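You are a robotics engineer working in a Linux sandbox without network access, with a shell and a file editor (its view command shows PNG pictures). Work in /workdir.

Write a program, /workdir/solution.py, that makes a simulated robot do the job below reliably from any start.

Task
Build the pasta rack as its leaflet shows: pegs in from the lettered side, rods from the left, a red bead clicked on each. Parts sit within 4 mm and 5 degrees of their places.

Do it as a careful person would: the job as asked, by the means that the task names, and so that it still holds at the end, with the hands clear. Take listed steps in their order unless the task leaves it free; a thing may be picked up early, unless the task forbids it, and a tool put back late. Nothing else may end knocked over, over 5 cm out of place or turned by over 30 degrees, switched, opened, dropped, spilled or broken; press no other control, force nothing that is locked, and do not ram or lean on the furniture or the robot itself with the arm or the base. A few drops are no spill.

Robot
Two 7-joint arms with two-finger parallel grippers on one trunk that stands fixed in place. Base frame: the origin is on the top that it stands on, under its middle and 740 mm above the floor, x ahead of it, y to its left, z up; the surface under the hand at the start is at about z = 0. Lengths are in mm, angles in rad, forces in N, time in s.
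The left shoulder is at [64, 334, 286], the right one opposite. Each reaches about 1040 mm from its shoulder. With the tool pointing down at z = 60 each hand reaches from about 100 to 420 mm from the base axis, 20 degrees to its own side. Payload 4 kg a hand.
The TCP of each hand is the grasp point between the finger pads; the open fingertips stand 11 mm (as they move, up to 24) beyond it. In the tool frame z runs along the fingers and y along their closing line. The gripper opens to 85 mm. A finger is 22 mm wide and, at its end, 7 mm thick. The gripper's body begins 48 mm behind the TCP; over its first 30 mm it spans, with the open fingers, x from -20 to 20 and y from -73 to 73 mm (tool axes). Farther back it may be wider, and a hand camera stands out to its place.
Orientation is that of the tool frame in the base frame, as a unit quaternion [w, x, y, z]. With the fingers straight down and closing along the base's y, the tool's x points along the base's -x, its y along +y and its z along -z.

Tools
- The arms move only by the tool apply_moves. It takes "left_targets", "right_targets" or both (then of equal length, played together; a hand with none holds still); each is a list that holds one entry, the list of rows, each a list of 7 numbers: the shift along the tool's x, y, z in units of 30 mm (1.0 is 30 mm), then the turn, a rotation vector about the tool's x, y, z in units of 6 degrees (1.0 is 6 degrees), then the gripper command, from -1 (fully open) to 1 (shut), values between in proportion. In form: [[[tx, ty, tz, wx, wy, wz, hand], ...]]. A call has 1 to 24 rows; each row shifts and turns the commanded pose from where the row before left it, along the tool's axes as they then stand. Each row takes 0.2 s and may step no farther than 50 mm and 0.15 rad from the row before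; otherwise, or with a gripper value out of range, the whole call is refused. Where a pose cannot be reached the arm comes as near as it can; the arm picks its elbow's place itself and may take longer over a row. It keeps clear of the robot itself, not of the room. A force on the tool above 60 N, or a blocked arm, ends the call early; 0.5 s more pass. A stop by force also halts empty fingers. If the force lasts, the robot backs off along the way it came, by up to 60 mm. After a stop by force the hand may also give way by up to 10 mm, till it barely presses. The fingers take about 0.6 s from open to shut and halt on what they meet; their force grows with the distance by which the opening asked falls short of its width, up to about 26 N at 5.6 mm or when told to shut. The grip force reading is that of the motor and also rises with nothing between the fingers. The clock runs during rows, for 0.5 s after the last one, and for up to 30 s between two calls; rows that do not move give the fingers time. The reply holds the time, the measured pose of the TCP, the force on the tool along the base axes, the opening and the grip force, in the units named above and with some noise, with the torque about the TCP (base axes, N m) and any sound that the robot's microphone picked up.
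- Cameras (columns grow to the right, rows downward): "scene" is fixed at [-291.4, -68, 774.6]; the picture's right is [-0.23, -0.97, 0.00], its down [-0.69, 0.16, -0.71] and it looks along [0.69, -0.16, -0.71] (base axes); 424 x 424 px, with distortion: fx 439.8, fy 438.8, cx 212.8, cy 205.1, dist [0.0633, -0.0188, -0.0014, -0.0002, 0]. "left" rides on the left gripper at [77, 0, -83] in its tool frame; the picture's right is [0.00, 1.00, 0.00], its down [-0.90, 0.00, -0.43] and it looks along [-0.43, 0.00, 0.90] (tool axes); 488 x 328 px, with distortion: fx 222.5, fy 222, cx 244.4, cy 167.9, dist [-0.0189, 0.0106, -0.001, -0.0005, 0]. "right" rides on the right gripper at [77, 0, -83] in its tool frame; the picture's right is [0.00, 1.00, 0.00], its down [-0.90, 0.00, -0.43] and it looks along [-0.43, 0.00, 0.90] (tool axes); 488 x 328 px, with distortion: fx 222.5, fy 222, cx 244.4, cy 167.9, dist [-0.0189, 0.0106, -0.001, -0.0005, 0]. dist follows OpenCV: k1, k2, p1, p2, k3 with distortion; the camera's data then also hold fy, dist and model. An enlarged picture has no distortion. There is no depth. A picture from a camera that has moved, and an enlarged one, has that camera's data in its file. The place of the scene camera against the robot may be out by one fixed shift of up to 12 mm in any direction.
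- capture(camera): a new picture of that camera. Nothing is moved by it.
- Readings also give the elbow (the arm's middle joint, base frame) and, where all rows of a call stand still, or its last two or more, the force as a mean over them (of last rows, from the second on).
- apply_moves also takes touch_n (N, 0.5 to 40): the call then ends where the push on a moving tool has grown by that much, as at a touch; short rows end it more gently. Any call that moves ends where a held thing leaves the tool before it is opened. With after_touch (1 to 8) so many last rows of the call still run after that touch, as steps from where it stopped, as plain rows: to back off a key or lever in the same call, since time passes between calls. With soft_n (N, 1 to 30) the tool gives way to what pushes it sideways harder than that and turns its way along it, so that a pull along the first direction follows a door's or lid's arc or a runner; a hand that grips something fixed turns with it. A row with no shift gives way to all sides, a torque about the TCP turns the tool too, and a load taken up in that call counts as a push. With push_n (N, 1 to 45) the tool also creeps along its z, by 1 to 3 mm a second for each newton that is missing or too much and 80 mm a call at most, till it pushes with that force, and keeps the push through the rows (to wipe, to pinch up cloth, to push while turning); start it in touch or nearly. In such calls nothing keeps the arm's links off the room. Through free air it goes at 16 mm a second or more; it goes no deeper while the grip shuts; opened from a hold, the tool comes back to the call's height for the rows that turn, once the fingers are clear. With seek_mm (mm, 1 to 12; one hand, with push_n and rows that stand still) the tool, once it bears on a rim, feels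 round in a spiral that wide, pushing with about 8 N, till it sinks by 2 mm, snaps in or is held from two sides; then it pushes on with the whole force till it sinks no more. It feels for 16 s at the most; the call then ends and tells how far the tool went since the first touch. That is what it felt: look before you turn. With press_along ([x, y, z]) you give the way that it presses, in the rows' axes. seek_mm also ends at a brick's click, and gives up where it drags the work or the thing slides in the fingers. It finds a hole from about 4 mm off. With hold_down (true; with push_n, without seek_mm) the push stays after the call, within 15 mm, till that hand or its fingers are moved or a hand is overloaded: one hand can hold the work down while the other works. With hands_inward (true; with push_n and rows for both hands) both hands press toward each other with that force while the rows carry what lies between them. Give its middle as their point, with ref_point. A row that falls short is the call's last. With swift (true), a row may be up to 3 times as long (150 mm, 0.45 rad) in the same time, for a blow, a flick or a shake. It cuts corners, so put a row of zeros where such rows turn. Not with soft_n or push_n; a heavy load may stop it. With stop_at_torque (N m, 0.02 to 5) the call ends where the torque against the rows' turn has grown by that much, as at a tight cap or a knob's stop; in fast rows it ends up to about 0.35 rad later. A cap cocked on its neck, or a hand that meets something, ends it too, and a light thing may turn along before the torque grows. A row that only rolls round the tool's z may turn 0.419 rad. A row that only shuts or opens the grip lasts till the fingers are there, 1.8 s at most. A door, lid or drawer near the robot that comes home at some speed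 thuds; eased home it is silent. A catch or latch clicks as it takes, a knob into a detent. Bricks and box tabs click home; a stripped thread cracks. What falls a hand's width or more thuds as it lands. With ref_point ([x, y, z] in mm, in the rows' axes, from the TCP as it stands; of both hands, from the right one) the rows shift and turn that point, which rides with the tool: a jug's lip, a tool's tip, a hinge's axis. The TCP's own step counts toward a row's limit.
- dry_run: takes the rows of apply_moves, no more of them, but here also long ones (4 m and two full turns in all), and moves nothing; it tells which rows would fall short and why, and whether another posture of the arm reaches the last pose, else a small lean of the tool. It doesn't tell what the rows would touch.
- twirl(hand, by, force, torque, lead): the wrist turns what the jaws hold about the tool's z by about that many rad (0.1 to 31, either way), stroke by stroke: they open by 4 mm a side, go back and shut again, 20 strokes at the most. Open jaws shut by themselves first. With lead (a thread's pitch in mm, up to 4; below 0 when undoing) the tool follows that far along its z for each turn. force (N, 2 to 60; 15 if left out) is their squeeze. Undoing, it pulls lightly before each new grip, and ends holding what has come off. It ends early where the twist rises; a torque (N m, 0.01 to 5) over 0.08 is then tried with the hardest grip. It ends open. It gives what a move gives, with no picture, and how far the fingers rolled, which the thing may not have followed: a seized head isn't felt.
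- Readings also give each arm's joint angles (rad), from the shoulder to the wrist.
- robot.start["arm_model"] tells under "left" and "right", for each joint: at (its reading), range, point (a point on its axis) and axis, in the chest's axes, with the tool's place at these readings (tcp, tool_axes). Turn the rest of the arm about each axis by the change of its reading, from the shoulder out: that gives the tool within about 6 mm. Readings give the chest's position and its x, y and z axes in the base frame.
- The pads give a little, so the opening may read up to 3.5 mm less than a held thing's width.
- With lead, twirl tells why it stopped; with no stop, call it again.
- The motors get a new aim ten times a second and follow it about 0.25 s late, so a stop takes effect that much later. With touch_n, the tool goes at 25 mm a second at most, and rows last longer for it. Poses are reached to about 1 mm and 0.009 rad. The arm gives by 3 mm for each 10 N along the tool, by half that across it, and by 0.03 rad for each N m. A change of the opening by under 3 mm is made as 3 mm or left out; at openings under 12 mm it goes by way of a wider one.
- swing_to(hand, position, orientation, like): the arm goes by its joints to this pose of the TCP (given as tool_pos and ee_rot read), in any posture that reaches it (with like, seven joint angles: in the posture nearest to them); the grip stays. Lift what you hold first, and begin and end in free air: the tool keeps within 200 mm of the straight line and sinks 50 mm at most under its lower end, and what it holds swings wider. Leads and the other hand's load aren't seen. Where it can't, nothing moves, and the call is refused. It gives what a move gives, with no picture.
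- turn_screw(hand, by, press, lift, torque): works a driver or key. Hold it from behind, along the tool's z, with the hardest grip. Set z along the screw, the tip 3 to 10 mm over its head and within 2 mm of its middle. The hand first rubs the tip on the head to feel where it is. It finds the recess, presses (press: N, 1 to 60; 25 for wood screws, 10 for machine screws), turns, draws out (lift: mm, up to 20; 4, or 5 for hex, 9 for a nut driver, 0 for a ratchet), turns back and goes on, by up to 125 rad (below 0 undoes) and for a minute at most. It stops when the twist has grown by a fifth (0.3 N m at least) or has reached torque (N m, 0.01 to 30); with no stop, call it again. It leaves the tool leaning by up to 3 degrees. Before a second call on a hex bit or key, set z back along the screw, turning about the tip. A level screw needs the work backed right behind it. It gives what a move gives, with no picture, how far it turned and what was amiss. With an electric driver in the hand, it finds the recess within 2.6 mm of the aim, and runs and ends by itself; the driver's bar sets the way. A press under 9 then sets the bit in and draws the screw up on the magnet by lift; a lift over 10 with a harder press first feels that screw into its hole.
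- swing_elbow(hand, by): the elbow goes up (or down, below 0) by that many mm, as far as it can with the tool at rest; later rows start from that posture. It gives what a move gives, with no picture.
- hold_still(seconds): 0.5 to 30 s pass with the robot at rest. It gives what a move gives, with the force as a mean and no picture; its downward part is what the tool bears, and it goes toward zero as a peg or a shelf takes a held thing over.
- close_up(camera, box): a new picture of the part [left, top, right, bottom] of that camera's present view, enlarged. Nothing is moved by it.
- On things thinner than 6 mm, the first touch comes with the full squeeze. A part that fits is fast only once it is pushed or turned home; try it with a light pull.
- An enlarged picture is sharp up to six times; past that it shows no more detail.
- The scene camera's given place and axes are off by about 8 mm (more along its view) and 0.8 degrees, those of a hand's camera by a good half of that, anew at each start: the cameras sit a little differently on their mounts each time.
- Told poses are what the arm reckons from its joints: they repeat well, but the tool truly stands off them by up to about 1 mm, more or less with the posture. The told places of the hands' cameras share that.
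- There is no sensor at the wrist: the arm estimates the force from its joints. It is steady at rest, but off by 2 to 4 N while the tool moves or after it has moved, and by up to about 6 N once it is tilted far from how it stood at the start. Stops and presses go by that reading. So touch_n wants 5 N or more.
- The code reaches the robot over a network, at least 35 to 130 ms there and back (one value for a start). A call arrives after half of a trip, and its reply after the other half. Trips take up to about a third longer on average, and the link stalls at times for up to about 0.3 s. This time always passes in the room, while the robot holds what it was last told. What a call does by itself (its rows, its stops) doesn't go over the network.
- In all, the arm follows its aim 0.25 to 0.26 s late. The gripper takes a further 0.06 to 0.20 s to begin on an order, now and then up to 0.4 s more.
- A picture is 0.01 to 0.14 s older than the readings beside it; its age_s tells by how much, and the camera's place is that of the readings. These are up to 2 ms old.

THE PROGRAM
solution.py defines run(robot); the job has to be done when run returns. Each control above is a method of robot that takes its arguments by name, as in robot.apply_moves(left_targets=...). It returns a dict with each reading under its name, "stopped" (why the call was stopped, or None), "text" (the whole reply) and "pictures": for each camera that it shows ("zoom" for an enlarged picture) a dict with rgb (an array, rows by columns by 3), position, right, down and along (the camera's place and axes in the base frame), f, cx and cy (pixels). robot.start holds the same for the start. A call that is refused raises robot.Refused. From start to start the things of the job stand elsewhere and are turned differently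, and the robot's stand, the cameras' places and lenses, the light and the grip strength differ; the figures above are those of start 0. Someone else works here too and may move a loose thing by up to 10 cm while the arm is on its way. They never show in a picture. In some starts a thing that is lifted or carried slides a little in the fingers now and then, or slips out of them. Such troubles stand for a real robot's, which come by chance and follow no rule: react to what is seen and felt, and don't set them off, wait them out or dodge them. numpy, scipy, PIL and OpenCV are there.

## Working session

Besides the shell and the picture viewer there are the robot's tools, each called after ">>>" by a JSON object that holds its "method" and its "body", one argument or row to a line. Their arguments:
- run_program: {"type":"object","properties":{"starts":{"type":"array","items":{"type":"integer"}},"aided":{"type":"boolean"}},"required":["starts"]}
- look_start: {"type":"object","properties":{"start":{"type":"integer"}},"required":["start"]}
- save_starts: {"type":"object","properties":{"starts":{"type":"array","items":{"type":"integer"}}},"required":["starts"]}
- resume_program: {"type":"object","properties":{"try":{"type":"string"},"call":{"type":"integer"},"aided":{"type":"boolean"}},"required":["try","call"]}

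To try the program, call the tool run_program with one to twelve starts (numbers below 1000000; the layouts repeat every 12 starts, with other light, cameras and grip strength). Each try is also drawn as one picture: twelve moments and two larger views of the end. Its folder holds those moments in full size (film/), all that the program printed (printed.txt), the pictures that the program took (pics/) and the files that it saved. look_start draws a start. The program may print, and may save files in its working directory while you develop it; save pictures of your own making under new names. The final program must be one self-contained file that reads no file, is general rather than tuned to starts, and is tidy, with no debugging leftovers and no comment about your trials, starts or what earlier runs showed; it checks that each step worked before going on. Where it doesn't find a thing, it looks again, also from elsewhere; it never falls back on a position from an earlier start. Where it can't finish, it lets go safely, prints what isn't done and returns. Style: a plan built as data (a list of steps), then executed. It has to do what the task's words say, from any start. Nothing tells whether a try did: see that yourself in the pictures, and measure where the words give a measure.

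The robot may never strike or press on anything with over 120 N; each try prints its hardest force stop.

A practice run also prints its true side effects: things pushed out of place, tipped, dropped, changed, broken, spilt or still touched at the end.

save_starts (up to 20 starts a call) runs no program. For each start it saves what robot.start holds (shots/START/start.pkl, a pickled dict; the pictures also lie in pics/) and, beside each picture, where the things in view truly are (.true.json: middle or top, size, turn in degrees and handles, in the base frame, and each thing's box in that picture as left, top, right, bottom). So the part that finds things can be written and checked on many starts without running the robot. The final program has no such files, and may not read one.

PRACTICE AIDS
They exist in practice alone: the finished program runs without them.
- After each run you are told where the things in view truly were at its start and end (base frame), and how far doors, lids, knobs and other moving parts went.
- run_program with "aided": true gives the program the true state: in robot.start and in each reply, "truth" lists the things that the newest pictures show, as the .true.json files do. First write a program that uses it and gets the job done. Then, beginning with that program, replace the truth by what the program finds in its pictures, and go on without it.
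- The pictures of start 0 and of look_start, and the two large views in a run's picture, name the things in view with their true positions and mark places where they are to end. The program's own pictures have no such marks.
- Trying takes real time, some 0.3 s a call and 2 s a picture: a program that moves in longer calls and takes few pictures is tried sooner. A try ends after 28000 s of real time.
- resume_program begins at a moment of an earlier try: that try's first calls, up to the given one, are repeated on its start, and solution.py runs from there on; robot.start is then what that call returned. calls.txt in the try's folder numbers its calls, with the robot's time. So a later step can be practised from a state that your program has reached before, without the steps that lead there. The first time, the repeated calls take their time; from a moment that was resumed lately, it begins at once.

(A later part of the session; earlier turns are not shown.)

```bash
cd /workdir; cat src/c_fit.py src/d_arms.py
```

```text
# ------------------------------------------------------------------ pictures and edge fitting

class Loose:
    """A pose that a fit may adjust, each of its six freedoms by about its leeway.

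    The freedoms are along and about the axes of the pivot, a pose given like T itself.
    """

    def __init__(self, T, leeway, pivot=None):
        self.pivot = T if pivot is None else pivot
        self.rest, self.leeway, self.d = inv(self.pivot) @ T, np.array(leeway, float), np.zeros(6)
        self.doubt = self.leeway.copy()

    @property
    def T(self):
        return self.pivot @ twist(self.d) @ self.rest


class View:
    """One picture, with where its camera stood and what the robot hid in it."""

    def __init__(self, picture, mount, hand=None, lens=None, opening=0.0, balls=np.zeros((0, 4))):
        self.rgb = np.asarray(picture["rgb"])
        self.height, self.width = self.rgb.shape[:2]
        axes = np.column_stack([picture["right"], picture["down"], picture["along"]])
        self.told = pose(picture["position"], Rotation.from_matrix(axes).as_matrix())
        self.f = np.array([picture["f"], picture.get("fy", picture["f"])], float)
        self.centre = np.array([picture["cx"], picture["cy"]], float) - 0.5
        self.dist = picture.get("dist")
        self.mount, self.hand, self.lens, self.opening, self.balls = mount, hand, lens, opening, balls
        self.slack = Loose(np.eye(4), (0.3, 0.3, 0.3, 0.06, 0.06, 0.06))

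    @property
    def camera(self):
        return self.told @ self.mount.T @ self.slack.T

    @property
    def tool(self):
        """The pose of the tool that bears this camera."""
        return self.told @ inv(self.lens)

    def of(self, T):
        return inv(self.camera) @ T

    def of_held(self, T):
        return inv(self.lens @ self.mount.T) @ T

    def hides(self, seen, margin=1.5):
        """Which points, given in the camera's frame, lie behind a part of the robot."""
        balls = carry(inv(self.camera), self.balls[:, :3])
        length = np.linalg.norm(seen, axis=1, keepdims=True)
        along = seen / length @ balls.T
        hidden = (((balls ** 2).sum(1) - along ** 2 < self.balls[:, 3] ** 2) & (along > 0) & (along < length)).any(1)
        if self.hand:
            camera = self.lens @ self.mount.T
            for centre, half in finger_shape(self.opening).boxes:
                hidden |= behind_box(camera[:3, 3], carry(camera, seen), centre, half + margin)
        return hidden

    def pixels(self, q):
        """Pixels of points given in the camera's frame; far outside for what is out of sight."""
        depth = np.maximum(q[..., 2:], 1e-3)
        xy = q[..., :2] / depth
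        r2 = (xy ** 2).sum(-1, keepdims=True)
        if self.dist is not None:
            k1, k2, p1, p2 = self.dist[:4]
            x, y = xy[..., :1], xy[..., 1:]
            xy = xy * (1 + k1 * r2 + k2 * r2 ** 2) + np.concatenate(
                [2 * p1 * x * y + p2 * (r2 + 2 * x * x), 2 * p2 * x * y + p1 * (r2 + 2 * y * y)], -1)
        return np.where(r2 < 2.5, xy * self.f + self.centre, -1e4)

    def project(self, points):
        return self.pixels(carry(inv(self.camera), points))

    def inside(self, uv, border=2):
        return ((uv >= border) & (uv <= np.array([self.width, self.height]) - 1 - border)).all(-1)


def sample(image, uv):
    uv = np.asarray(uv, np.float32)
    flat = uv.reshape(-1, 2)
    rows = -(-len(flat) // 1000)
    padded = np.zeros((max(rows, 1) * 1000, 2), np.float32)
    padded[:len(flat)] = flat
    out = cv2.remap(image, padded.reshape(-1, 1000, 2), None, cv2.INTER_LINEAR, borderMode=cv2.BORDER_REPLICATE)
    return out.reshape((-1,) + image.shape[2:])[:len(flat)].reshape(uv.shape[:-1] + image.shape[2:])


def behind_box(eye, points, centre, half):
    """Whether the sight line from the eye to each point passes through an upright box."""
    ray = points - eye
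    ray = np.where(np.abs(ray) < 1e-9, 1e-9, ray)
    a, b = (centre - half - eye) / ray, (centre + half - eye) / ray
    enter, leave = np.minimum(a, b).max(-1), np.maximum(a, b).min(-1)
    return (enter < leave) & (enter < 1) & (leave > 0)


class Sight:
    """A shape in a view; place() gives its pose in that camera's frame."""

    def __init__(self, view, shape, place, screens=()):
        self.view, self.shape, self.place, self.screens = view, shape, place, screens
        self.support, self.count = 0.0, 0

    def outline(self):
        """The points of the shape's edges that should show, with their tangents and edge numbers."""
        T = self.place()
        points, tangents, edge = self.shape.outline(inv(T)[:3, 3])
        seen = carry(T, points)
        keep = self.view.inside(self.view.pixels(seen), 4) & ~self.view.hides(seen)
        for shape, place, margin in self.screens:
            back = inv(place())
            for centre, half in shape.boxes:
                keep &= ~behind_box(back[:3, 3], carry(back, seen), centre, half + margin)
        return points[keep], tangents[keep], edge[keep]

    def profiles(self, reach):
        """Edge strength across each outline point, out to reach mm on both sides."""
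        points, tangents, edge = self.outline()
        T, view = self.place(), self.view
        uv = view.pixels(carry(T, points))
        along = view.pixels(carry(T, points + tangents * 0.1)) - uv
        along /= np.linalg.norm(along, axis=1, keepdims=True) + 1e-9
        normal = along[:, ::-1] * (1, -1)
        scale = view.f[0] / np.median(carry(T, points)[:, 2]) if len(points) else 1.0
        span = max(reach * scale, 2.5)
        step = max(0.5, span / 30)
        offsets = np.arange(-np.ceil(span / step), np.ceil(span / step) + 1) * step
        image = cv2.GaussianBlur(view.rgb.astype(np.float32), (0, 0), max(0.8, step))
        line = uv[:, None] + offsets[:, None] * normal[:, None]
        gap = max(0.75, step) * normal[:, None]
        sides = [sum(sample(image, line + side * gap + k * along[:, None]) for k in (-2, 0, 2)) / 3
                 for side in (-1, 1)]
        change = (sides[1] - sides[0]) / (np.maximum(sides[0], sides[1]).mean(-1, keepdims=True) + 25)
        grey = change.mean(-1)
        strength = np.sqrt(grey ** 2 + 4 * ((change - grey[..., None]) ** 2).mean(-1))
        steep = np.linalg.norm(sides[1] - sides[0], axis=-1)
        strength[~view.inside(line)] = 0
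        return points, edge, uv, normal, offsets, strength, steep, scale

    def match(self, reach):
        """Pairs each outline point with the likeliest edge in the picture."""
        points, edge, uv, normal, offsets, strength, steep, self.scale = self.profiles(reach)
        peak = np.zeros_like(strength)
        peak[:, 1:-1] = (steep[:, 1:-1] >= steep[:, :-2]) & (steep[:, 1:-1] > steep[:, 2:])
        worth = np.sqrt(np.minimum(strength, 0.25))
        shared = np.zeros_like(worth)
        for number in np.unique(edge):
            rows = edge == number
            shared[rows] = cv2.blur(worth[rows], (3, 9))
        score = peak * (strength > 0.02) * worth * shared * np.exp(-0.8 * (offsets / offsets[-1]) ** 2)
        best = np.clip(score.argmax(1), 1, len(offsets) - 2)
        rows = np.arange(len(points))
        found = score[rows, best] > 0
        a, b, c = (steep[rows, best + k] for k in (-1, 0, 1))
        fine = np.clip(0.5 * (a - c) / np.minimum(a - 2 * b + c, -1e-6), -0.5, 0.5)
        offset = offsets[best] + fine * (offsets[1] - offsets[0])
        self.count = len(points)
        self.points, self.normal, self.edge = points[found], normal[found], edge[found]
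        self.target = (uv + offset[:, None] * normal)[found]
        self.trust = np.minimum(strength[rows, best][found] / 0.1, 1.0)

    def errors(self):
        return ((self.view.pixels(carry(self.place(), self.points)) - self.target) * self.normal).sum(1)


def fit(sights, looses, reaches=(5, 3, 1.5, 1, 0.7)):
    """Adjusts the loose poses till the shapes' edges lie on the pictures' edges."""
    free = [(loose, k) for loose in looses for k in range(6) if loose.leeway[k] > 0]
    leeway = np.array([loose.leeway[k] for loose, k in free])
    for reach in reaches:
        for sight in sights:
            sight.match(reach)
        scale = np.concatenate([np.full(len(s.points), s.scale) for s in sights])
        trust = np.concatenate([s.trust for s in sights])
        noise = 1.5 + 0.6 * scale
        errors = np.concatenate([s.errors() for s in sights])
        slopes = np.zeros((len(errors), len(free)))
        for column, (loose, k) in enumerate(free):
            loose.d[k] += 0.01
            slopes[:, column] = (np.concatenate([s.errors() for s in sights]) - errors) / 0.01
            loose.d[k] -= 0.01
        slopes[np.abs(slopes) > 1e3] = 0
        now = np.array([loose.d[k] for loose, k in free])
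        step = np.zeros(len(free))
        for share, pull in ((1.0, 0.1), (0.6, 0.1), (0.4, 0.1), (0.3, 0.1), (0.25, 0.1), (0.25, 1.0)):
            width = np.maximum(share * reach * scale, 0.6 + 0.1 * scale)
            weight = trust / noise ** 2 / (1 + ((errors + slopes @ step) / width) ** 2) ** 2
            hessian = slopes.T @ (slopes * weight[:, None]) + np.diag(pull / leeway ** 2)
            step = -np.linalg.solve(hessian, slopes.T @ (weight * errors) + pull * now / leeway ** 2)
        for (loose, k), change, doubt in zip(free, step, np.sqrt(np.diag(np.linalg.inv(hessian)))):
            loose.d[k] += change
            loose.doubt[k] = doubt
    for sight in sights:
        close = np.abs(sight.errors()) < 0.7 + 0.3 * sight.scale
        sight.support = float((close * np.minimum(2 * sight.trust, 1)).sum() / max(sight.count, 1))
    return sum(s.support * s.count for s in sights) / max(sum(s.count for s in sights), 1)


# ------------------------------------------------------------------ the arms' kinematics and bulk

WRIST = 309.5
LIMIT_MARGIN = 0.12
TRUNK = np.array([[0, 0, 25, 55], [0, 0, 65, 50], [-50, 0, 80, 50]] + [[-45, 0, z, 34] for z in range(120, 1150, 40)], float)


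def hand_balls(opening):
    """Balls (x, y, z, radius) in the tool's frame that fill the hand."""
    tip, pad = tip_reach(opening), opening / 2
    outer = np.array([0, 53.5 + 0.11 * opening, -64 - 0.22 * opening])
    knuckle, root = np.array([0, pad + 26, tip - 53]), np.array([0, 13, -78])
    finger = [(x, pad + 3.5, tip - 3.5, 3.8) for x in (-7.5, 0, 7.5)]
    finger += [(x, pad + 6.5, tip - z, 7.2) for x in (-4.5, 4.5) for z in (12, 22, 32)]
    finger += [(*(knuckle + (outer - knuckle) * s), 10.5) for s in (0, 0.25, 0.5, 0.75, 1)]
    finger += [(*(np.array([x, pad + 7.5, tip - 43]) * (1 - s) + s * (root + x * X)), 8)
               for x in (-9, 9) for s in (0, 0.25, 0.5)]
    finger += [(0, pad + 16, tip - 49, 10), (0, 22, -72, 23), (64, 33, -151, 24), (-40, 12, -100, 23)]
    finger = np.array(finger, float)
    body = [(0, 0, -68, 23), (0, 0, -122, 48), (83, 0, -96, 25), (55, 0, -112, 15), (64, 0, -151, 22)]
    body += [(0, 0, z, 48) for z in (-165, -200, -235, -270)]
    return np.vstack([finger, finger * (1, -1, 1, 1), body])


def spin(axis, angles):
    K = np.cross(np.eye(3), axis)
    return np.eye(3) + np.sin(angles)[:, None, None] * K + (1 - np.cos(angles))[:, None, None] * (K @ K)


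class Arm:
    """One arm's kinematics, for many postures at once."""

    def __init__(self, model, chest):
        self.at = np.array(model["at"])
        self.low, self.high = np.array(model["range"]).T
        self.axis = unit(np.array(model["axis"]) @ chest[:3, :3].T)
        self.point = carry(chest, model["point"])
        axes = Rotation.from_matrix(np.array(model["tool_axes"]).T).as_matrix()
        self.home = chest @ pose(model["tcp"], axes)
        self.shoulder = np.r_[self.point[0, :2], self.point[1, 2]]
        self.upper, self.fore = (np.linalg.norm(self.point[k + 2] - self.point[k]) for k in (1, 3))
        turns, _ = self.links(np.zeros((1, 7)))
        upright = np.array([turns[k][0] @ self.axis[k] for k in range(7)])
        self.sense = np.sign([upright[k, 1 if k % 2 else 2] for k in range(7)])
        self.upright = self.tool(np.zeros((1, 7)))[0, :3, :3]
        self.column = np.array([(*self.shoulder[:2], z, 52) for z in range(20, 240, 35)] + [(*self.shoulder, 70)])

    def links(self, q):
        R, t, turns, shifts = np.eye(3)[None], np.zeros((1, 3)), [], []
        for k in range(7):
            step = spin(self.axis[k], q[:, k] - self.at[k])
            t = t + (R @ (self.point[k] - step @ self.point[k])[..., None])[..., 0]
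            R = R @ step
            turns.append(R)
            shifts.append(t)
        return turns, shifts

    def tool(self, q, links=None):
        turns, shifts = links or self.links(q)
        T = np.tile(np.eye(4), (len(q), 1, 1))
        T[:, :3, :3], T[:, :3, 3] = turns[6], shifts[6]
        return T @ self.home

    def solve(self, T, q, rounds=6):
        """The postures nearest to q that put the tool at T, and which of them truly do."""
        for k in range(rounds + 1):
            turns, shifts = links = self.links(q)
            now = self.tool(q, links)
            error = np.hstack([(T[:3, 3] - now[:, :3, 3]) / 300,
                               0.5 * np.cross(now[:, :3, :3], T[:3, :3], axis=-2).sum(-1)])
            if k == rounds or np.abs(error).max() < 3e-4:
                break
            axes = np.stack([R @ a for R, a in zip(turns, self.axis)], 1)
            points = np.stack([R @ p + t for R, t, p in zip(turns, shifts, self.point)], 1)
            J = np.concatenate([np.cross(axes, now[:, None, :3, 3] - points) / 300, axes], 2)
            pull = np.linalg.solve(J.transpose(0, 2, 1) @ J + 1e-3 * np.eye(6), error[..., None])
            q = q + np.clip((J @ pull)[..., 0], -0.3, 0.3)
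        return q, (np.abs(error).max(1) < 3e-3) & (self.room(q) > 0)

    def room(self, q):
        """How far the postures stay from the joints' limits, beyond a margin."""
        return np.minimum(q - self.low, self.high - q).min(-1) - LIMIT_MARGIN

    def stretch(self, T):
        """How awkward the wrist's distance from the shoulder is: 0 at best, 1 at the limits."""
        span = np.linalg.norm(T[..., :3, 3] - WRIST * T[..., :3, 2] - self.shoulder, axis=-1)
        least = np.sqrt(self.upper ** 2 + self.fore ** 2 + 2 * self.upper * self.fore * np.cos(self.high[3] - LIMIT_MARGIN))
        most = self.upper + self.fore - 12
        return ((2 * span - least - most) / (most - least)) ** 4

    def postures(self, T, swivels=(0, -20, 20, -40, 40, -65, 65)):
        """Postures for a tool pose, with the elbow swung by these angles from its highest place."""
        reach = T[:3, 3] - WRIST * T[:3, 2] - self.shoulder
        span = np.linalg.norm(reach)
        if not abs(self.upper - self.fore) + 20 < span < self.upper + self.fore - 12:
            return np.zeros((0, 7))
        axes = facing(X, reach, Z + 1e-3 * X)[:3, :3]
        ahead = (self.upper ** 2 - self.fore ** 2 + span ** 2) / (2 * span)
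        swivel, shoulder, wrist = np.array(list(itertools.product(np.radians(swivels), (1, -1), (1, -1)))).T
        elbow = ahead * axes[:, 2] + np.sqrt(self.upper ** 2 - ahead ** 2) * (
            np.cos(swivel)[:, None] * axes[:, 0] + np.sin(swivel)[:, None] * axes[:, 1])
        R, angles = np.eye(3)[None], []
        for way, sign in ((elbow, shoulder), (reach - elbow, 1), (T[:3, :3] @ self.upright.T[:, 2], wrist)):
            local = (R.transpose(0, 2, 1) @ unit(way)[..., None])[..., 0]
            angles += [np.arctan2(sign * local[:, 1], sign * local[:, 0]), sign * np.arccos(np.clip(local[:, 2], -1, 1))]
            R = R @ spin(Z, angles[-2]) @ spin(Y, angles[-1])
        rest = R.transpose(0, 2, 1) @ T[:3, :3] @ self.upright.T
        q = np.column_stack(angles + [np.arctan2(rest[:, 1, 0], rest[:, 0, 0])]) * self.sense
        q, good = self.solve(T, q[self.room(q) > -0.1]) if (self.room(q) > -0.1).any() else (q, np.zeros(len(q), bool))
        return q[good]

    def balls(self, q, tool_balls):
        """Centres and radii of the balls that fill the arm's links and what its tool bears."""
        turns, shifts = links = self.links(q)
        shoulder, elbow, wrist = (turns[k] @ self.point[k] + shifts[k] for k in (1, 3, 5))
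        limbs = [shoulder + (elbow - shoulder) * s for s in np.linspace(0.15, 1, 7)]
        limbs += [elbow + (wrist - elbow) * s for s in np.linspace(0.2, 1, 6)]
        T = self.tool(q, links)
        borne = tool_balls[:, :3] @ T[:, :3, :3].transpose(0, 2, 1) + T[:, None, :3, 3]
        radii = np.r_[62, 56, 54, 54, 56, 62, 72, 60, 52, 48, 48, 50, 58, tool_balls[:, 3]]
        return np.concatenate([np.stack(limbs, 1), borne], 1), radii


LIMB_BALLS = 13


def box_gaps(box, centres, radii):
    """How far each ball stays from a placed box."""
    beyond = np.abs(carry(box[0], centres)) - box[1]
    return np.linalg.norm(np.maximum(beyond, 0), axis=-1) + np.minimum(beyond.max(-1), 0) - radii


class Space:
    """The room that one arm has among boxes, walls and other balls.

    Its tool bears the hand's balls and the load's; the load may touch the boxes called mates.
    """

    def __init__(self, arm, hand, load, boxes, mates, walls, others):
        self.arm, self.tool_balls, self.walls, self.others = arm, np.vstack([hand, load]), walls, others
        self.bare = LIMB_BALLS + len(hand)
        self.boxes = [(box, np.inf) for box in boxes] + [(box, self.bare) for box in mates]
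        self.top = max((box[2][1][2] for box, _ in self.boxes), default=0)

    def surroundings(self, centres, radii, first=0):
        """For each set of balls, its least distance from the table, the walls and the boxes."""
        padded = radii + np.where(radii > 40, 10, 0)
        gaps = centres[..., 2] - radii + np.where(np.arange(len(radii)) + first < self.bare, 0.5, 6)
        for normal, offset in self.walls:
            gaps = np.minimum(gaps, offset - centres @ normal - padded)
        rows, columns = np.nonzero(centres[..., 2] - padded < self.top + 30)
        near, size, least = centres[rows, columns], padded[columns], gaps[rows, columns]
        if len(near):
            reach = size[:, None] + 30
            lowest, highest = near - reach, near + reach
            bottom, top = lowest.min(0), highest.max(0)
            for box, limit in self.boxes:
                low, high = box[2]
                if (top > low).all() and (bottom < high).all():
                    close = np.nonzero(((highest > low) & (lowest < high)).all(1) & (columns + first < limit))[0]
                    least[close] = np.minimum(least[close], box_gaps(box, near[close], size[close]))
            gaps[rows, columns] = least
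        return gaps.min(1)

    def tool_clearance(self, poses):
        """The clearance of the hand and its load alone, at each of the tool's poses."""
        poses = np.array(poses)
        centres = self.tool_balls[:, :3] @ poses[:, :3, :3].transpose(0, 2, 1) + poses[:, None, :3, 3]
        return self.surroundings(centres, self.tool_balls[:, 3], LIMB_BALLS)

    def clearance(self, q):
        centres, radii = self.arm.balls(q, self.tool_balls)
        least = self.surroundings(centres, radii)
        for balls, first, margin in ((self.others, 0, 14), (self.arm.column, 8, 8)):
            part = centres[:, first:]
            square = (part ** 2).sum(-1)[..., None] - 2 * part @ balls[:, :3].T + (balls[:, :3] ** 2).sum(-1)
            distance = np.sqrt(np.maximum(square, 0)) - balls[:, 3]
            least = np.minimum(least, (distance.min(2) - radii[first:]).min(1) - margin)
        own = np.linalg.norm(centres[:, LIMB_BALLS:, None] - centres[:, None, :8], axis=-1) - radii[:8]
        return np.minimum(np.minimum(least, (own.min(2) - radii[LIMB_BALLS:]).min(1)), 30)

    def follow(self, poses, starts=None):
        """Postures along straight moves through the poses: (postures, step, joint), and a cost for each."""
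        path = [poses[0]]
        for a, b in zip(poses, poses[1:]):
            far, angle = apart(a, b)
            count = int(max(far / 25, angle / 8)) + 1
            path += [glide(a, b, (k + 1) / count) for k in range(count)]
        q = self.arm.postures(poses[0]) if starts is None else starts
        trail, least = q[:, None][:, :0], np.full(len(q), np.inf)
        for T in path:
            if not len(q):
                break
            new, good = self.arm.solve(T, q)
            least = np.minimum(least, self.clearance(new))
            good &= (least > 0) & (np.abs(new - q).max(1) < 0.5)
            trail, q, least = np.concatenate([trail, new[:, None]], 1)[good], new[good], least[good]
        if not len(q):
            return trail, least
        strain = np.maximum(0.35 - self.arm.room(trail).min(1), 0) * 4
        strain += np.maximum(0.3 - np.abs(trail[..., 5]).min(1), 0) * 4 + np.maximum(0.6 - trail[..., 3].min(1), 0) * 4
        return trail, strain + np.maximum(12 - least, 0) * 0.15 + np.abs(trail[:, -1] - trail[:, 0]).max(1) * 0.5

    def route(self, start, goal, random):
        """Postures from start to goal with clear straight swings between them, or None."""
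        ends = np.array([start, goal])
        spare = np.minimum(self.clearance(ends) - 1.5, 22)

        def clear(a, b):
            q = np.linspace(a, b, int(np.abs(b - a).max() / 0.035) + 2)
            away = np.abs(q[:, None] - ends).max(2)
            needed = np.minimum((spare + 60 * np.maximum(away - 0.05, 0)).min(1), 22)
            return all((self.clearance(q[k::4]) >= needed[k::4]).all() for k in (2, 0, 1, 3) if len(q) > k)

        if clear(start, goal):
            return [start, goal]
        trees = [[[start]], [[goal]]]
        low, high = self.arm.low + LIMIT_MARGIN, self.arm.high - LIMIT_MARGIN
        for attempt in range(900):
            mine, theirs = trees[attempt % 2], trees[1 - attempt % 2]
            aim = np.clip(start + (goal - start) * random.random() + random.normal(0, 0.25 + attempt / 400, 7), low, high)
            trail = min(mine, key=lambda t: np.linalg.norm(t[-1] - aim))
            new = trail[-1] + (aim - trail[-1]) * min(1, 0.6 / np.linalg.norm(aim - trail[-1]))
            if clear(trail[-1], new):
                mine.append(trail + [new])
                link = min(theirs, key=lambda t: np.linalg.norm(t[-1] - new))
                if clear(new, link[-1]):
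                    way = (trail + [new] + link[::-1])[::1 if attempt % 2 == 0 else -1]
                    return shorten(way, clear, random)
        return None


def glide(A, B, share):
    """The pose part of the way along a straight, evenly turning move."""
    return pose(A[:3, 3] + (B[:3, 3] - A[:3, 3]) * share, between(A, B, share)[:3, :3])


def shorten(way, clear, random):
    for _ in range(12):
        k = 0
        while k < len(way) - 2:
            if clear(way[k], way[k + 2]):
                del way[k + 1]
            else:
                k += 1
        if len(way) > 2:
            k = random.integers(1, len(way) - 1)
            new = way[k] + (way[k - 1] + way[k + 1] - 2 * way[k]) * 0.2
            if clear(way[k - 1], new) and clear(new, way[k + 1]):
                way[k] = new
    return way


def placed_boxes(shape, T, margin=0.0):
    """A shape's boxes as the clearance test wants them."""
    boxes = []
    for centre, half in shape.boxes:
        frame, extent = T @ pose(centre), np.abs(T[:3, :3]) @ (half + margin)
        boxes.append((inv(frame), half + margin, (frame[:3, 3] - extent, frame[:3, 3] + extent)))
    return boxes


def filling_balls(load):
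    """Balls that fill a load: a thing and its pose in the tool's frame."""
    balls = [np.zeros((0, 4))]
    for centre, half in load[0].shape.boxes if load else ():
        radius = min(half.min(), 15)
        spacing = max(radius, 8) * (1 if np.median(half) < 40 else 2.5)
        axes = [np.linspace(radius - h, h - radius, int(np.ceil((h - radius) / spacing)) + 1) for h in half]
        points = carry(load[1], centre + np.array(list(itertools.product(*axes))))
        balls.append(np.column_stack([points, np.full(len(points), radius)]))
    return np.vstack(balls)
```

```bash
cd /workdir; cat src/e_rig.py src/f_plan.py
```

```text
# ------------------------------------------------------------------ driving the robot

OPEN = 85.0
Way = namedtuple("Way", "hand poses trail cost")


class Rig:
    """The robot's arms and cameras, and what is known of the things round them."""

    def __init__(self, robot):
        self.robot, self.reading = robot, robot.start
        chest = pose(robot.start["chest position"], Rotation.from_matrix(np.array(robot.start["chest axes"]).T).as_matrix())
        self.arms = {hand: Arm(robot.start["arm_model"][hand], chest) for hand in HANDS}
        self.mounts = {hand: Loose(np.eye(4), (5, 5, 12, 0.6, 0.6, 0.6)) for hand in HANDS}
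        self.lens = {hand: inv(self.tool(hand)) @ View(robot.start["pictures"][hand], None).told for hand in HANDS}
        for lens in self.lens.values():
            lens[1, 3] = 0.0
        self.aim = {hand: self.tool(hand) for hand in HANDS}
        self.asked = {hand: OPEN for hand in HANDS}
        self.load = {hand: None for hand in HANDS}
        self.things, self.walls, self.edges, self.busy = [], [], [], set()
        self.random = np.random.default_rng(0)

    # readings

    def tool(self, hand):
        w, x, y, z = self.reading[hand + "_ee_rot"]
        return pose(self.reading[hand + "_tool_pos"], Rotation.from_quat([x, y, z, w]).as_matrix())

    def joints(self, hand):
        return np.array(self.reading[hand + "_joint angles"])

    def opening(self, hand):
        return self.reading[hand + "_grip_width"]

    def force(self, hand):
        return np.array(self.reading[hand + "_wrist_force"])

    def call(self, name, **arguments):
        self.reading = getattr(self.robot, name)(**arguments)
        return self.reading["stopped"]

    # room

    def body(self, hand, q=None):
        """The balls that fill an arm with its load, as it stands or in the given postures."""
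        q = self.joints(hand)[None] if q is None else q
        borne = np.vstack([hand_balls(self.opening(hand)), filling_balls(self.load[hand])])
        centres, radii = self.arms[hand].balls(q, borne)
        return np.column_stack([centres.reshape(-1, 3), np.tile(radii, len(q))])

    def fixed(self, hand):
        """The other arm's balls, if it is busy and can't make room."""
        return self.body(other(hand)) if other(hand) in self.busy else None

    def space(self, hand, opening=None, load=None, things=None, mates=(), partner=None):
        """The room for one arm among things; partner holds the other arm's balls, if it is to count."""
        held = [entry[0] for entry in (load, *self.load.values()) if entry]
        things = [thing for thing in (self.things if things is None else things) if thing not in held]
        boxes, touched = ([box for thing in things if (thing in mates) == wanted for box in placed_boxes(thing.shape, thing.T)]
                          for wanted in (False, True))
        others = [TRUNK, self.arms[other(hand)].column] + ([] if partner is None else [partner])
        opening = self.opening(hand) if opening is None else opening
        return Space(self.arms[hand], hand_balls(opening), filling_balls(load), boxes, touched, self.walls, np.vstack(others))

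    def way(self, hand, poses, space, starts=None):
        """The best posture for straight moves through the poses, or None."""
        trail, cost = space.follow(poses, starts)
        if not len(trail):
            return None
        arm = self.arms[hand]
        elbow = arm.balls(trail[:, 0], np.zeros((0, 4)))[0][:, 6]
        cost = cost + (arm.shoulder[2] + arm.upper - elbow[:, 2]) / 300
        cost = cost + 0.3 * np.abs(trail[:, 0] - self.joints(hand)).max(1) + 0.1 * np.abs(trail[:, 0, [0, 2, 4]]).sum(1)
        return Way(hand, poses, trail[cost.argmin()], cost.min())

    # moves

    def rows(self, hand, poses, step, count=None):
        rows, now = [], self.aim[hand]
        for target in poses:
            far, angle = apart(now, target)
            steps, start = count or int(max(far / step, angle / min(6, step / 4))) + 1, now
            for k in range(steps):
                new = glide(start, target, (k + 1) / steps)
                d = untwist(inv(now) @ new)
                rows.append(([float(v) for v in np.r_[d[:3] / 30, d[3:] / 6, 1 - 2 * self.asked[hand] / OPEN]], new))
                now = new
        return rows

    def play(self, rows, **options):
        """Plays each hand's rows together, and tells why they were stopped, if they were."""
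        for k in range(0, len(next(iter(rows.values()))), 24):
            targets = {hand + "_targets": [[row for row, _ in part[k:k + 24]]] for hand, part in rows.items()}
            stopped = self.call("apply_moves", **targets, **options)
            for hand, part in rows.items():
                aim = part[k:k + 24][-1][1]
                astray = stopped or "push_n" in options or apart(aim, self.tool(hand))[0] > 15
                self.aim[hand] = self.tool(hand) if astray else aim
            if stopped:
                return stopped
        return None

    def slide(self, hand, *poses, step=30, **options):
        """Moves the tool straight through the poses."""
        return self.play({hand: self.rows(hand, poses, step)}, **options)

    def grip(self, hand, opening):
        self.asked[hand] = opening
        self.play({hand: self.rows(hand, [self.aim[hand]], 30)})
        return self.opening(hand)

    def swing(self, hand, T, q):
        x, y, z, w = Rotation.from_matrix(T[:3, :3]).as_quat()
        stopped = self.call("swing_to", hand=hand, position=[float(v) for v in T[:3, 3]],
                            orientation=[float(v) for v in (w, x, y, z)], like=[float(v) for v in q])
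        self.aim[hand] = self.tool(hand) if stopped else T
        return stopped

    def travel(self, way):
        """Takes an arm through free air to a way's first pose; the other arm makes room if it must."""
        hand, partner = way.hand, other(way.hand)
        alone = self.space(hand, load=self.load[hand])
        needed = self.body(hand, way.trail[::2])
        for attempt in range(3):
            if partner in self.busy or self.space(partner, load=self.load[partner], things=[], partner=needed).clearance(
                    self.joints(partner)[None])[0] > 10:
                space = self.space(hand, load=self.load[hand], partner=self.body(partner))
                route = space.route(self.joints(hand), way.trail[0], self.random)
                if route:
                    return self.follow(hand, route, way.poses[0])
                route = alone.route(self.joints(hand), way.trail[0], self.random)
                if not route or partner in self.busy:
                    break
                needed = self.body(hand, np.vstack([np.linspace(a, b, 8) for a, b in zip(route, route[1:])] + [way.trail[::2]]))
            self.park(partner, needed)
        raise Trouble("no clear route for the %s arm" % hand)

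    def park(self, hand, avoid=np.zeros((0, 4))):
        """Puts an arm up where it is clear of the other arm and of the given balls."""
        arm, now, partner = self.arms[hand], self.joints(hand), self.body(other(hand))
        choices = np.array([(a, b * sign, 0 if sign > 0 else np.sign(now[2]) * 2.8, c, now[4] / 2, d, now[6])
                            for a in np.linspace(-2.8, 2.8, 15) for b in (-0.3, 0, 0.3, 0.6) for sign in (1, -1)
                            for c in (0.9, 1.5) for d in (1.2, -1.2)])
        space = self.space(hand, load=self.load[hand], partner=partner)
        choices = choices[(space.clearance(choices) > 29) & (arm.tool(choices)[:, 2, 3] > 400)]
        wide = self.space(hand, load=self.load[hand], things=[], partner=np.vstack([partner, avoid + (0, 0, 0, 30)]))
        for q in sorted(choices, key=lambda q: np.abs(q - now).max() + 0.3 * np.abs(q - now).sum()):
            route = wide.clearance(q[None])[0] > 20 and space.route(now, q, self.random)
            if route:
                return self.follow(hand, route, arm.tool(q[None])[0])
        raise Trouble("no place to rest the %s arm" % hand)

    def follow(self, hand, route, end):
        """Swings along a route in hops short enough to keep to it, and in shorter ones where those are refused."""
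        arm = self.arms[hand]
        hops = [a + (b - a) * (k + 1) / count for a, b in zip(route, route[1:])
                for count in [int(np.abs(b - a).max() / 1.1) + 1] for k in range(count)]
        while hops:
            q = hops[0]
            try:
                stopped = self.swing(hand, end if len(hops) == 1 else arm.tool(q[None])[0], q)
            except self.robot.Refused as refusal:
                note("refused", self, hand, q)
                if np.abs(q - self.joints(hand)).max() < 0.15:
                    raise Trouble("the %s arm refused a swing: %s" % (hand, refusal))
                hops.insert(0, (q + self.joints(hand)) / 2)
                continue
            if stopped:
                raise Trouble("the %s arm was stopped on its way: %s" % (hand, stopped))
            if np.abs(self.joints(hand) - q).max() > 0.1: note("astray", self, hand, q)
            hops.pop(0)

    # pictures

    def view(self, picture, hand):
        return View(picture, self.mounts[hand], hand, self.lens[hand], self.opening(hand),
                    np.vstack([self.body(other(hand)), self.body(hand)[:LIMB_BALLS], TRUNK] + [arm.column for arm in self.arms.values()]))

    def look(self, hand, points=None, border=15):
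        """A picture from a hand's camera, enlarged to the given points with a border in mm."""
        if points is not None:
            whole = View(self.robot.start["pictures"][hand], None)
            seen = carry(inv(self.tool(hand) @ self.lens[hand] @ self.mounts[hand].T), points)
            uv = whole.pixels(seen)
            uv, pad = uv[uv[:, 0] > -1e3], border * whole.f[0] / max(np.median(seen[:, 2]), 50)
            if len(uv):
                size = np.array([whole.width, whole.height])
                low, high = np.clip(uv.min(0) - pad, 0, size), np.clip(uv.max(0) + pad, 0, size)
                span = size * np.clip(((high - low) / size).max(), 0.2, 1)
                low = np.clip((low + high - span) / 2, 0, size - span)
                if span[0] < 0.9 * size[0]:
                    box = [int(v) for v in np.r_[low, low + span]]
                    return self.view(self.robot.close_up(camera=hand, box=box)["pictures"]["zoom"], hand)
        return self.view(self.robot.capture(camera=hand)["pictures"][hand], hand)

    def viewpoint(self, hand, target, along, distance, down):
        """The tool pose from which the camera looks along that way at the target."""
        along = unit(along)
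        return facing(target - along * distance, along, np.cross(down, along)) @ inv(self.lens[hand] @ self.mounts[hand].T)


# ------------------------------------------------------------------ the plan

Step = namedtuple("Step", "name kind seat way depth")


def leaflet_steps():
    """The steps in the leaflet's order: each part's seat in the foot's frame, its way in, and how far that goes."""
    sides = (("left", -SOCKET_X), ("right", SOCKET_X))
    bar_z = SOCKET_FLOOR + POST_LENGTH - BAR_SINK
    rod_z, face = bar_z + BAR_HOLE_Z, SOCKET_X + BAR_SIDE
    steps = [Step(side + " post", "post", shift(x, 0, SOCKET_FLOOR), -Z, SOCKET_TOP - SOCKET_FLOOR) for side, x in sides]
    steps += [Step(side + " peg", "peg", facing((x, -SOCKET_SIDE, PEG_Z), Y, Z), Y, PEG_SHANK) for side, x in sides]
    steps += [Step(side + " cross bar", "bar", shift(x, 0, bar_z), -Z, BAR_SINK) for side, x in sides]
    steps += [Step("rod %d" % n, "rod", facing((-face, y, rod_z), X, Z), X, ROD_SHAFT) for n, y in enumerate(BAR_HOLES, 1)]
    steps += [Step("bead %d" % n, "bead", facing((ROD_SHAFT - face - BEAD_SINK, y, rod_z), X, Z), -X, BEAD_SINK)
              for n, y in enumerate(BAR_HOLES, 1)]
    return steps


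# ------------------------------------------------------------------ grasps

Grasp = namedtuple("Grasp", "G width tilt cost")
Grip = namedtuple("Grip", "closing width depth points")

GRIPS = {"foot": [Grip(X, 42, 16, [(x, 0, 39) for x in (-SOCKET_X, SOCKET_X)])],
         "post": [Grip(closing, width, 12, [(0, 0, z) for z in (100, 75, 130, 165, 45, 195)]) for closing, width in ((Y, 30), (X, 18))],
         "bar": [Grip(X, 28, 14, [(0, y, 30) for y in (0, -35, 35, -70, 70)]), Grip(Z, 43, 12, [(0, y, 21.5) for y in (-45, 45)])],
         "peg": [Grip(Y, 16, 6, [(0, 0, -14), (0, 0, -17)])],
         "rod": [Grip(Y, 20, 7, [(0, 0, -11), (0, 0, -14)]), Grip(Y, 10, 7, [(0, 0, z) for z in (115, 60, 170)])],
         "bead": [Grip(Y, 22, 9, [(0, 0, 12)])]}
SYMMETRY = {"foot": 1, "post": 2, "bar": 2, "peg": 18, "rod": 18, "bead": 18}
RESTING = {"foot": pose(), "post": facing((0, 0, 9), X, Z), "bar": pose(), "bead": pose(),
           "peg": facing((0, 0, 8), X, Z), "rod": facing((0, 0, 10), X, Z)}
TILTS = (0, 15, -15, 27, -27, 38, -38, 48, -48, 58, -58)
BEST_TILT = {"post": 45, "peg": 30, "bar": 0, "rod": 30, "bead": 0}
GAPE = 12.0
STANDOFF = {"post": 12.0, "peg": 8.0, "bar": 12.0, "rod": 10.0, "bead": 30.0}


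def alike(kind, T):
    """The poses in which a part is just as it is in T."""
    return [T @ turn(Z, 360 * k / SYMMETRY[kind]) for k in range(SYMMETRY[kind])]


def leaning(point, down, toward, tilt, camera, depth, width):
    """The tool's pose with its fingers leaning from down to toward and pinching the point.

    Their lowest corner lies depth beyond the point; camera tells on which side that is.
    """
    sine, cosine, sign = np.sin(np.radians(abs(tilt))), np.cos(np.radians(tilt)), np.sign(tilt) or 1
    z, x = cosine * down + sign * sine * toward, cosine * toward - sign * sine * down
    behind = depth * sine / cosine
    ahead = min(depth * cosine / max(sine, 1e-6), 22 / cosine - behind)
    corner = np.array(point, float) + depth * down - sign * (ahead - behind) / 2 * toward
    return facing(corner + sign * 11 * x - tip_reach(width) * z, z, camera * x)


def grasps(kind, T):
    """The ways to take a part that rests at T, with the tool's pose in the part's frame."""
    up = np.round(T[2, :3])
    middle = Thing(kind, pose()).middle
    found = []
    for closing, width, depth, points in GRIPS[kind]:
        if closing @ up != 0:
            continue
        balls, boxes = hand_balls(width + GAPE), placed_boxes(SHAPES[kind], pose())
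        for point, tilt, camera in itertools.product(points, TILTS, (1, -1)):
            G = leaning(point, -up, np.cross(up, closing), tilt, camera, min(depth, carry(T, point)[2] - 2), width)
            if min(box_gaps(box, carry(G, balls[:, :3]), balls[:, 3]).min() for box in boxes) > 1:
                found.append(Grasp(G, width, abs(tilt), np.linalg.norm((point - middle) * (1 - up ** 2)) / 100))
    return found


def tool_path(step, seat, G):
    """The tool's poses from before the entry to the seat, and back off the seated part."""
    way = seat[:3, :3] @ step.seat[:3, :3].T @ step.way if step.kind in ("post", "bar") else seat[:3, 2] * (step.way @ step.seat[:3, 2])
    before = moved(seat, -way * (step.depth + STANDOFF[step.kind] + 20))
    return [before @ G, seat @ G, seat @ G @ shift(z=-45)]


class Planner:
    """Chooses hands, grasps and places for the rig."""

    def __init__(self, rig):
        self.rig = rig

    def in_sight(self, hand, kind, grasp):
        """Whether the hand's camera sees what it must while it fits a part held like that."""
        wanted = {"post": [(0, 0, -10), (0, 0, 10)], "bar": [], "bead": [(0, 0, -28)],
                  "peg": [(0, 0, PEG_SHANK + 8), (0, 0, PEG_SHANK - 10)], "rod": [(0, 0, ROD_SHAFT + 10)]}[kind]
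        if not wanted:
            return True
        lens = self.rig.lens[hand] @ self.rig.mounts[hand].T
        points = carry(inv(grasp.G), wanted)
        whole = View(self.rig.robot.start["pictures"][hand], None)
        hidden = any(behind_box(lens[:3, 3], points, centre, half + 1).any() for centre, half in finger_shape(grasp.width).boxes)
        return not hidden and whole.inside(whole.pixels(carry(inv(lens), points)), 15).all()

    def fittings(self, step, foot, rest, things, hands=HANDS):
        """Likely ways to fit a part that rests like that: (cost, hand, grasp, seat), best first."""
        found, seats = [], alike(step.kind, foot @ step.seat)
        for hand in hands:
            spaces = {}
            for grasp in grasps(step.kind, rest):
                if not self.in_sight(hand, step.kind, grasp):
                    continue
                paths = np.array([tool_path(step, seat, grasp.G) for seat in seats])
                stretch = self.rig.arms[hand].stretch(paths).max(1)
                good = np.nonzero((stretch < 1) & (paths[:, 0, 2, 2] < 0.3))[0]
                if len(good):
                    if grasp.width not in spaces:
                        spaces[grasp.width] = self.rig.space(hand, grasp.width + GAPE / 2, things=things)
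                    room = spaces[grasp.width].tool_clearance(paths[good].reshape(-1, 4, 4)).reshape(-1, 3).min(1)
                    cost = stretch[good] + np.maximum(8 - room, 0) / 8 + abs(grasp.tilt - BEST_TILT[step.kind]) / 25
                    cost += grasp.cost / 2 + (1 + paths[good, 0, 2, 2]) / 2
                    found += [(c, hand, grasp, seats[k]) for c, k, r in zip(cost, good, room) if r > 0.5]
        return sorted(found, key=lambda entry: entry[0])

    def fit_way(self, step, hand, grasp, seat, things, rack, partner=None):
        load = (Thing(step.kind, seat), inv(grasp.G))
        path = tool_path(step, seat, grasp.G)
        way = self.rig.way(hand, path[:2], self.rig.space(hand, grasp.width, load, things, rack, partner))
        bare = self.rig.space(hand, grasp.width + GAPE / 2, things=things, partner=partner)
        return way and self.rig.way(hand, path[1:], bare, way.trail[-1:]) and way

    def pick_way(self, hand, thing, T, grasp, things):
        """The way down to a thing that lies at T and up again with it."""
        at = T @ grasp.G
        space = self.rig.space(hand, grasp.width + GAPE, things=[t for t in things if t is not thing], partner=self.rig.fixed(hand))
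        if self.rig.arms[hand].stretch(at) < 1 and space.tool_clearance([at])[0] > 0:
            for back in (-at[:3, 2] * 55 + 25 * Z, 70 * Z):
                way = self.rig.way(hand, [moved(at, back), at, moved(at, 70 * Z)], space)
                if way:
                    return way
        return None

    def lies(self, thing):
        return [T for T in alike(thing.kind, thing.T) if T[2, :3] @ thing.T[2, :3] > 0.999]

    def direct(self, step, foot, thing, rack, hands=HANDS):
        """The best way to take the thing from where it lies straight to its seat, or None."""
        things, found, picks = [t for t in self.rig.things if t is not thing], [], {}
        options = [(cost + self.rig.arms[hand].stretch(T @ grasp.G), hand, grasp, seat, k, T)
                   for cost, hand, grasp, seat in self.fittings(step, foot, thing.T, things, hands)
                   for k, T in enumerate(self.lies(thing))]
        failed = set()
        for cost, hand, grasp, seat, k, T in sorted(options, key=lambda option: option[0]):
            if (hand, id(grasp), id(seat)) in failed:
                continue
            if (hand, id(grasp), k) not in picks:
                picks[hand, id(grasp), k] = self.pick_way(hand, thing, T, grasp, things)
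            pick = picks[hand, id(grasp), k]
            way = pick and self.fit_way(step, hand, grasp, seat, things, rack, self.rig.fixed(hand))
            if way:
                found.append((cost + (pick.cost + way.cost) / 2, pick, T, grasp, seat))
            elif pick:
                failed.add((hand, id(grasp), id(seat)))
            if len(found) == 4:
                break
        return min(found, key=lambda entry: entry[0], default=None)

    def picks(self, thing, count=6):
        """For each hand, some of the plainest ways to pick a thing up: (cost, way, pose, grasp)."""
        found = []
        for hand in HANDS:
            if hand in self.rig.busy:
                continue
            options = [(self.rig.arms[hand].stretch(T @ grasp.G) + grasp.tilt / 40 + grasp.cost, T, grasp)
                       for grasp in grasps(thing.kind, thing.T) for T in self.lies(thing)[::3]]
            ways = ((cost, self.pick_way(hand, thing, T, grasp, self.rig.things), T, grasp)
                    for cost, T, grasp in sorted(options, key=lambda option: option[0]))
            found += itertools.islice(((cost + way.cost / 2, way, T, grasp) for cost, way, T, grasp in ways if way), count)
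        return sorted(found, key=lambda entry: entry[0])

    def gaps(self, thing, poses, things):
        """How far the thing, at each pose, would be from the things, the robot's stands and the table's edges."""
        balls = filling_balls((thing, pose()))
        centres, radii = balls[:, :3] @ poses[:, :3, :3].transpose(0, 2, 1) + poses[:, None, :3, 3], balls[:, 3]
        gaps = [box_gaps(box, centres, radii) for t in things if t is not thing for box in placed_boxes(t.shape, t.T)]
        gaps += [np.linalg.norm(centres[..., :2] - ball[:2], axis=-1) - ball[3] - radii - 15
                 for ball in (TRUNK[0], TRUNK[2], *(arm.column[0] for arm in self.rig.arms.values()))]
        gaps += [offset - centres @ normal - radii - 25 for normal, offset in self.rig.walls + self.rig.edges]
        return np.min(gaps, axis=0).min(1)

    def put_way(self, hand, thing, T, grasp):
        at, others = T @ grasp.G, [t for t in self.rig.things if t is not thing]
        partner = self.rig.fixed(hand)
        way = self.rig.way(hand, [moved(at, 70 * Z), at], self.rig.space(hand, grasp.width + GAPE, things=others, partner=partner))
        laden = self.rig.space(hand, grasp.width, (thing, inv(grasp.G)), others, partner=partner)
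        return way if way and laden.clearance(way.trail[:1])[0] > 0 else None

    def spots(self, thing, T, keep_clear):
        """Free places on the table for a thing that rests as it does at T, and a cost for each."""
        rest = moved(T, -Thing(thing.kind, T).middle * (1, 1, 0))
        rest[2, 3] -= carry(rest, corners(thing.shape))[:, 2].min()
        poses = np.array([on_table(x, y, yaw) @ rest for x in range(60, 760, 45) for y in range(-720, 721, 45)
                          for yaw in range(0, 360, 30)])
        gaps = self.gaps(thing, poses, self.rig.things + keep_clear)
        return poses[gaps > 25], np.maximum(70 - gaps[gaps > 25], 0) / 45

    def detour(self, thing, keep_clear, finals=None, suits=lambda T: True, picks=None):
        """A way to set the thing down where it suits: (pick, its pose, grasp, new pose), or None.

        finals lists the (hand, grasp) by which it should be easy to take from there.
        """
        options = []
        for cost, pick, T, grasp in self.picks(thing) if picks is None else picks:
            poses, costs = self.spots(thing, T, keep_clear)
            stretch = self.rig.arms[pick.hand].stretch(poses @ grasp.G)
            onward = np.min([self.rig.arms[hand].stretch(poses @ final.G) for hand, final in finals], 0) if finals else 0 * stretch
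            costs = cost + costs + 2 * stretch + 2 * onward + np.linalg.norm(poses[:, :3, 3] - T[:3, 3], axis=1) / 500
            costs += 0.3 * (1 - (poses[:, :3, :3] * T[:3, :3]).sum((1, 2)) / 3) + self.rig.random.random(len(poses)) * 0.3
            good = np.nonzero((stretch < 1) & (onward < 1))[0]
            options += [(costs[k], pick, T, grasp, poses[k]) for k in good[np.argsort(costs[good])[:25]]]
        for cost, pick, T, grasp, spot in sorted(options, key=lambda option: option[0])[:80]:
            if self.put_way(pick.hand, thing, spot, grasp) and suits(spot):
                return pick, T, grasp, spot
        return None

    def staging(self, step, foot, thing, rack, keep_clear, hands=HANDS):
        """A detour after which the thing can go straight to its seat."""
        others = [t for t in self.rig.things if t is not thing]
        finals = {(hand, id(grasp)): (hand, grasp) for _, hand, grasp, _ in self.fittings(step, foot, thing.T, others, hands)[::-1]}

        def suits(T):
            was, thing.T = thing.T, T
            found = self.direct(step, foot, thing, rack, hands)
            thing.T = was
            return found

        return self.detour(thing, keep_clear, list(finals.values()), suits) if finals else None


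def site(foot):
    """The room on the table that the work on the rack needs."""
    shape = Shape().bulk((0, 0, 30), (310, 140, 60))
    for x in (-SOCKET_X, SOCKET_X):
        shape.bulk((x, -95, 30), (70, 90, 60))
    return Thing("site", foot, shape)
```

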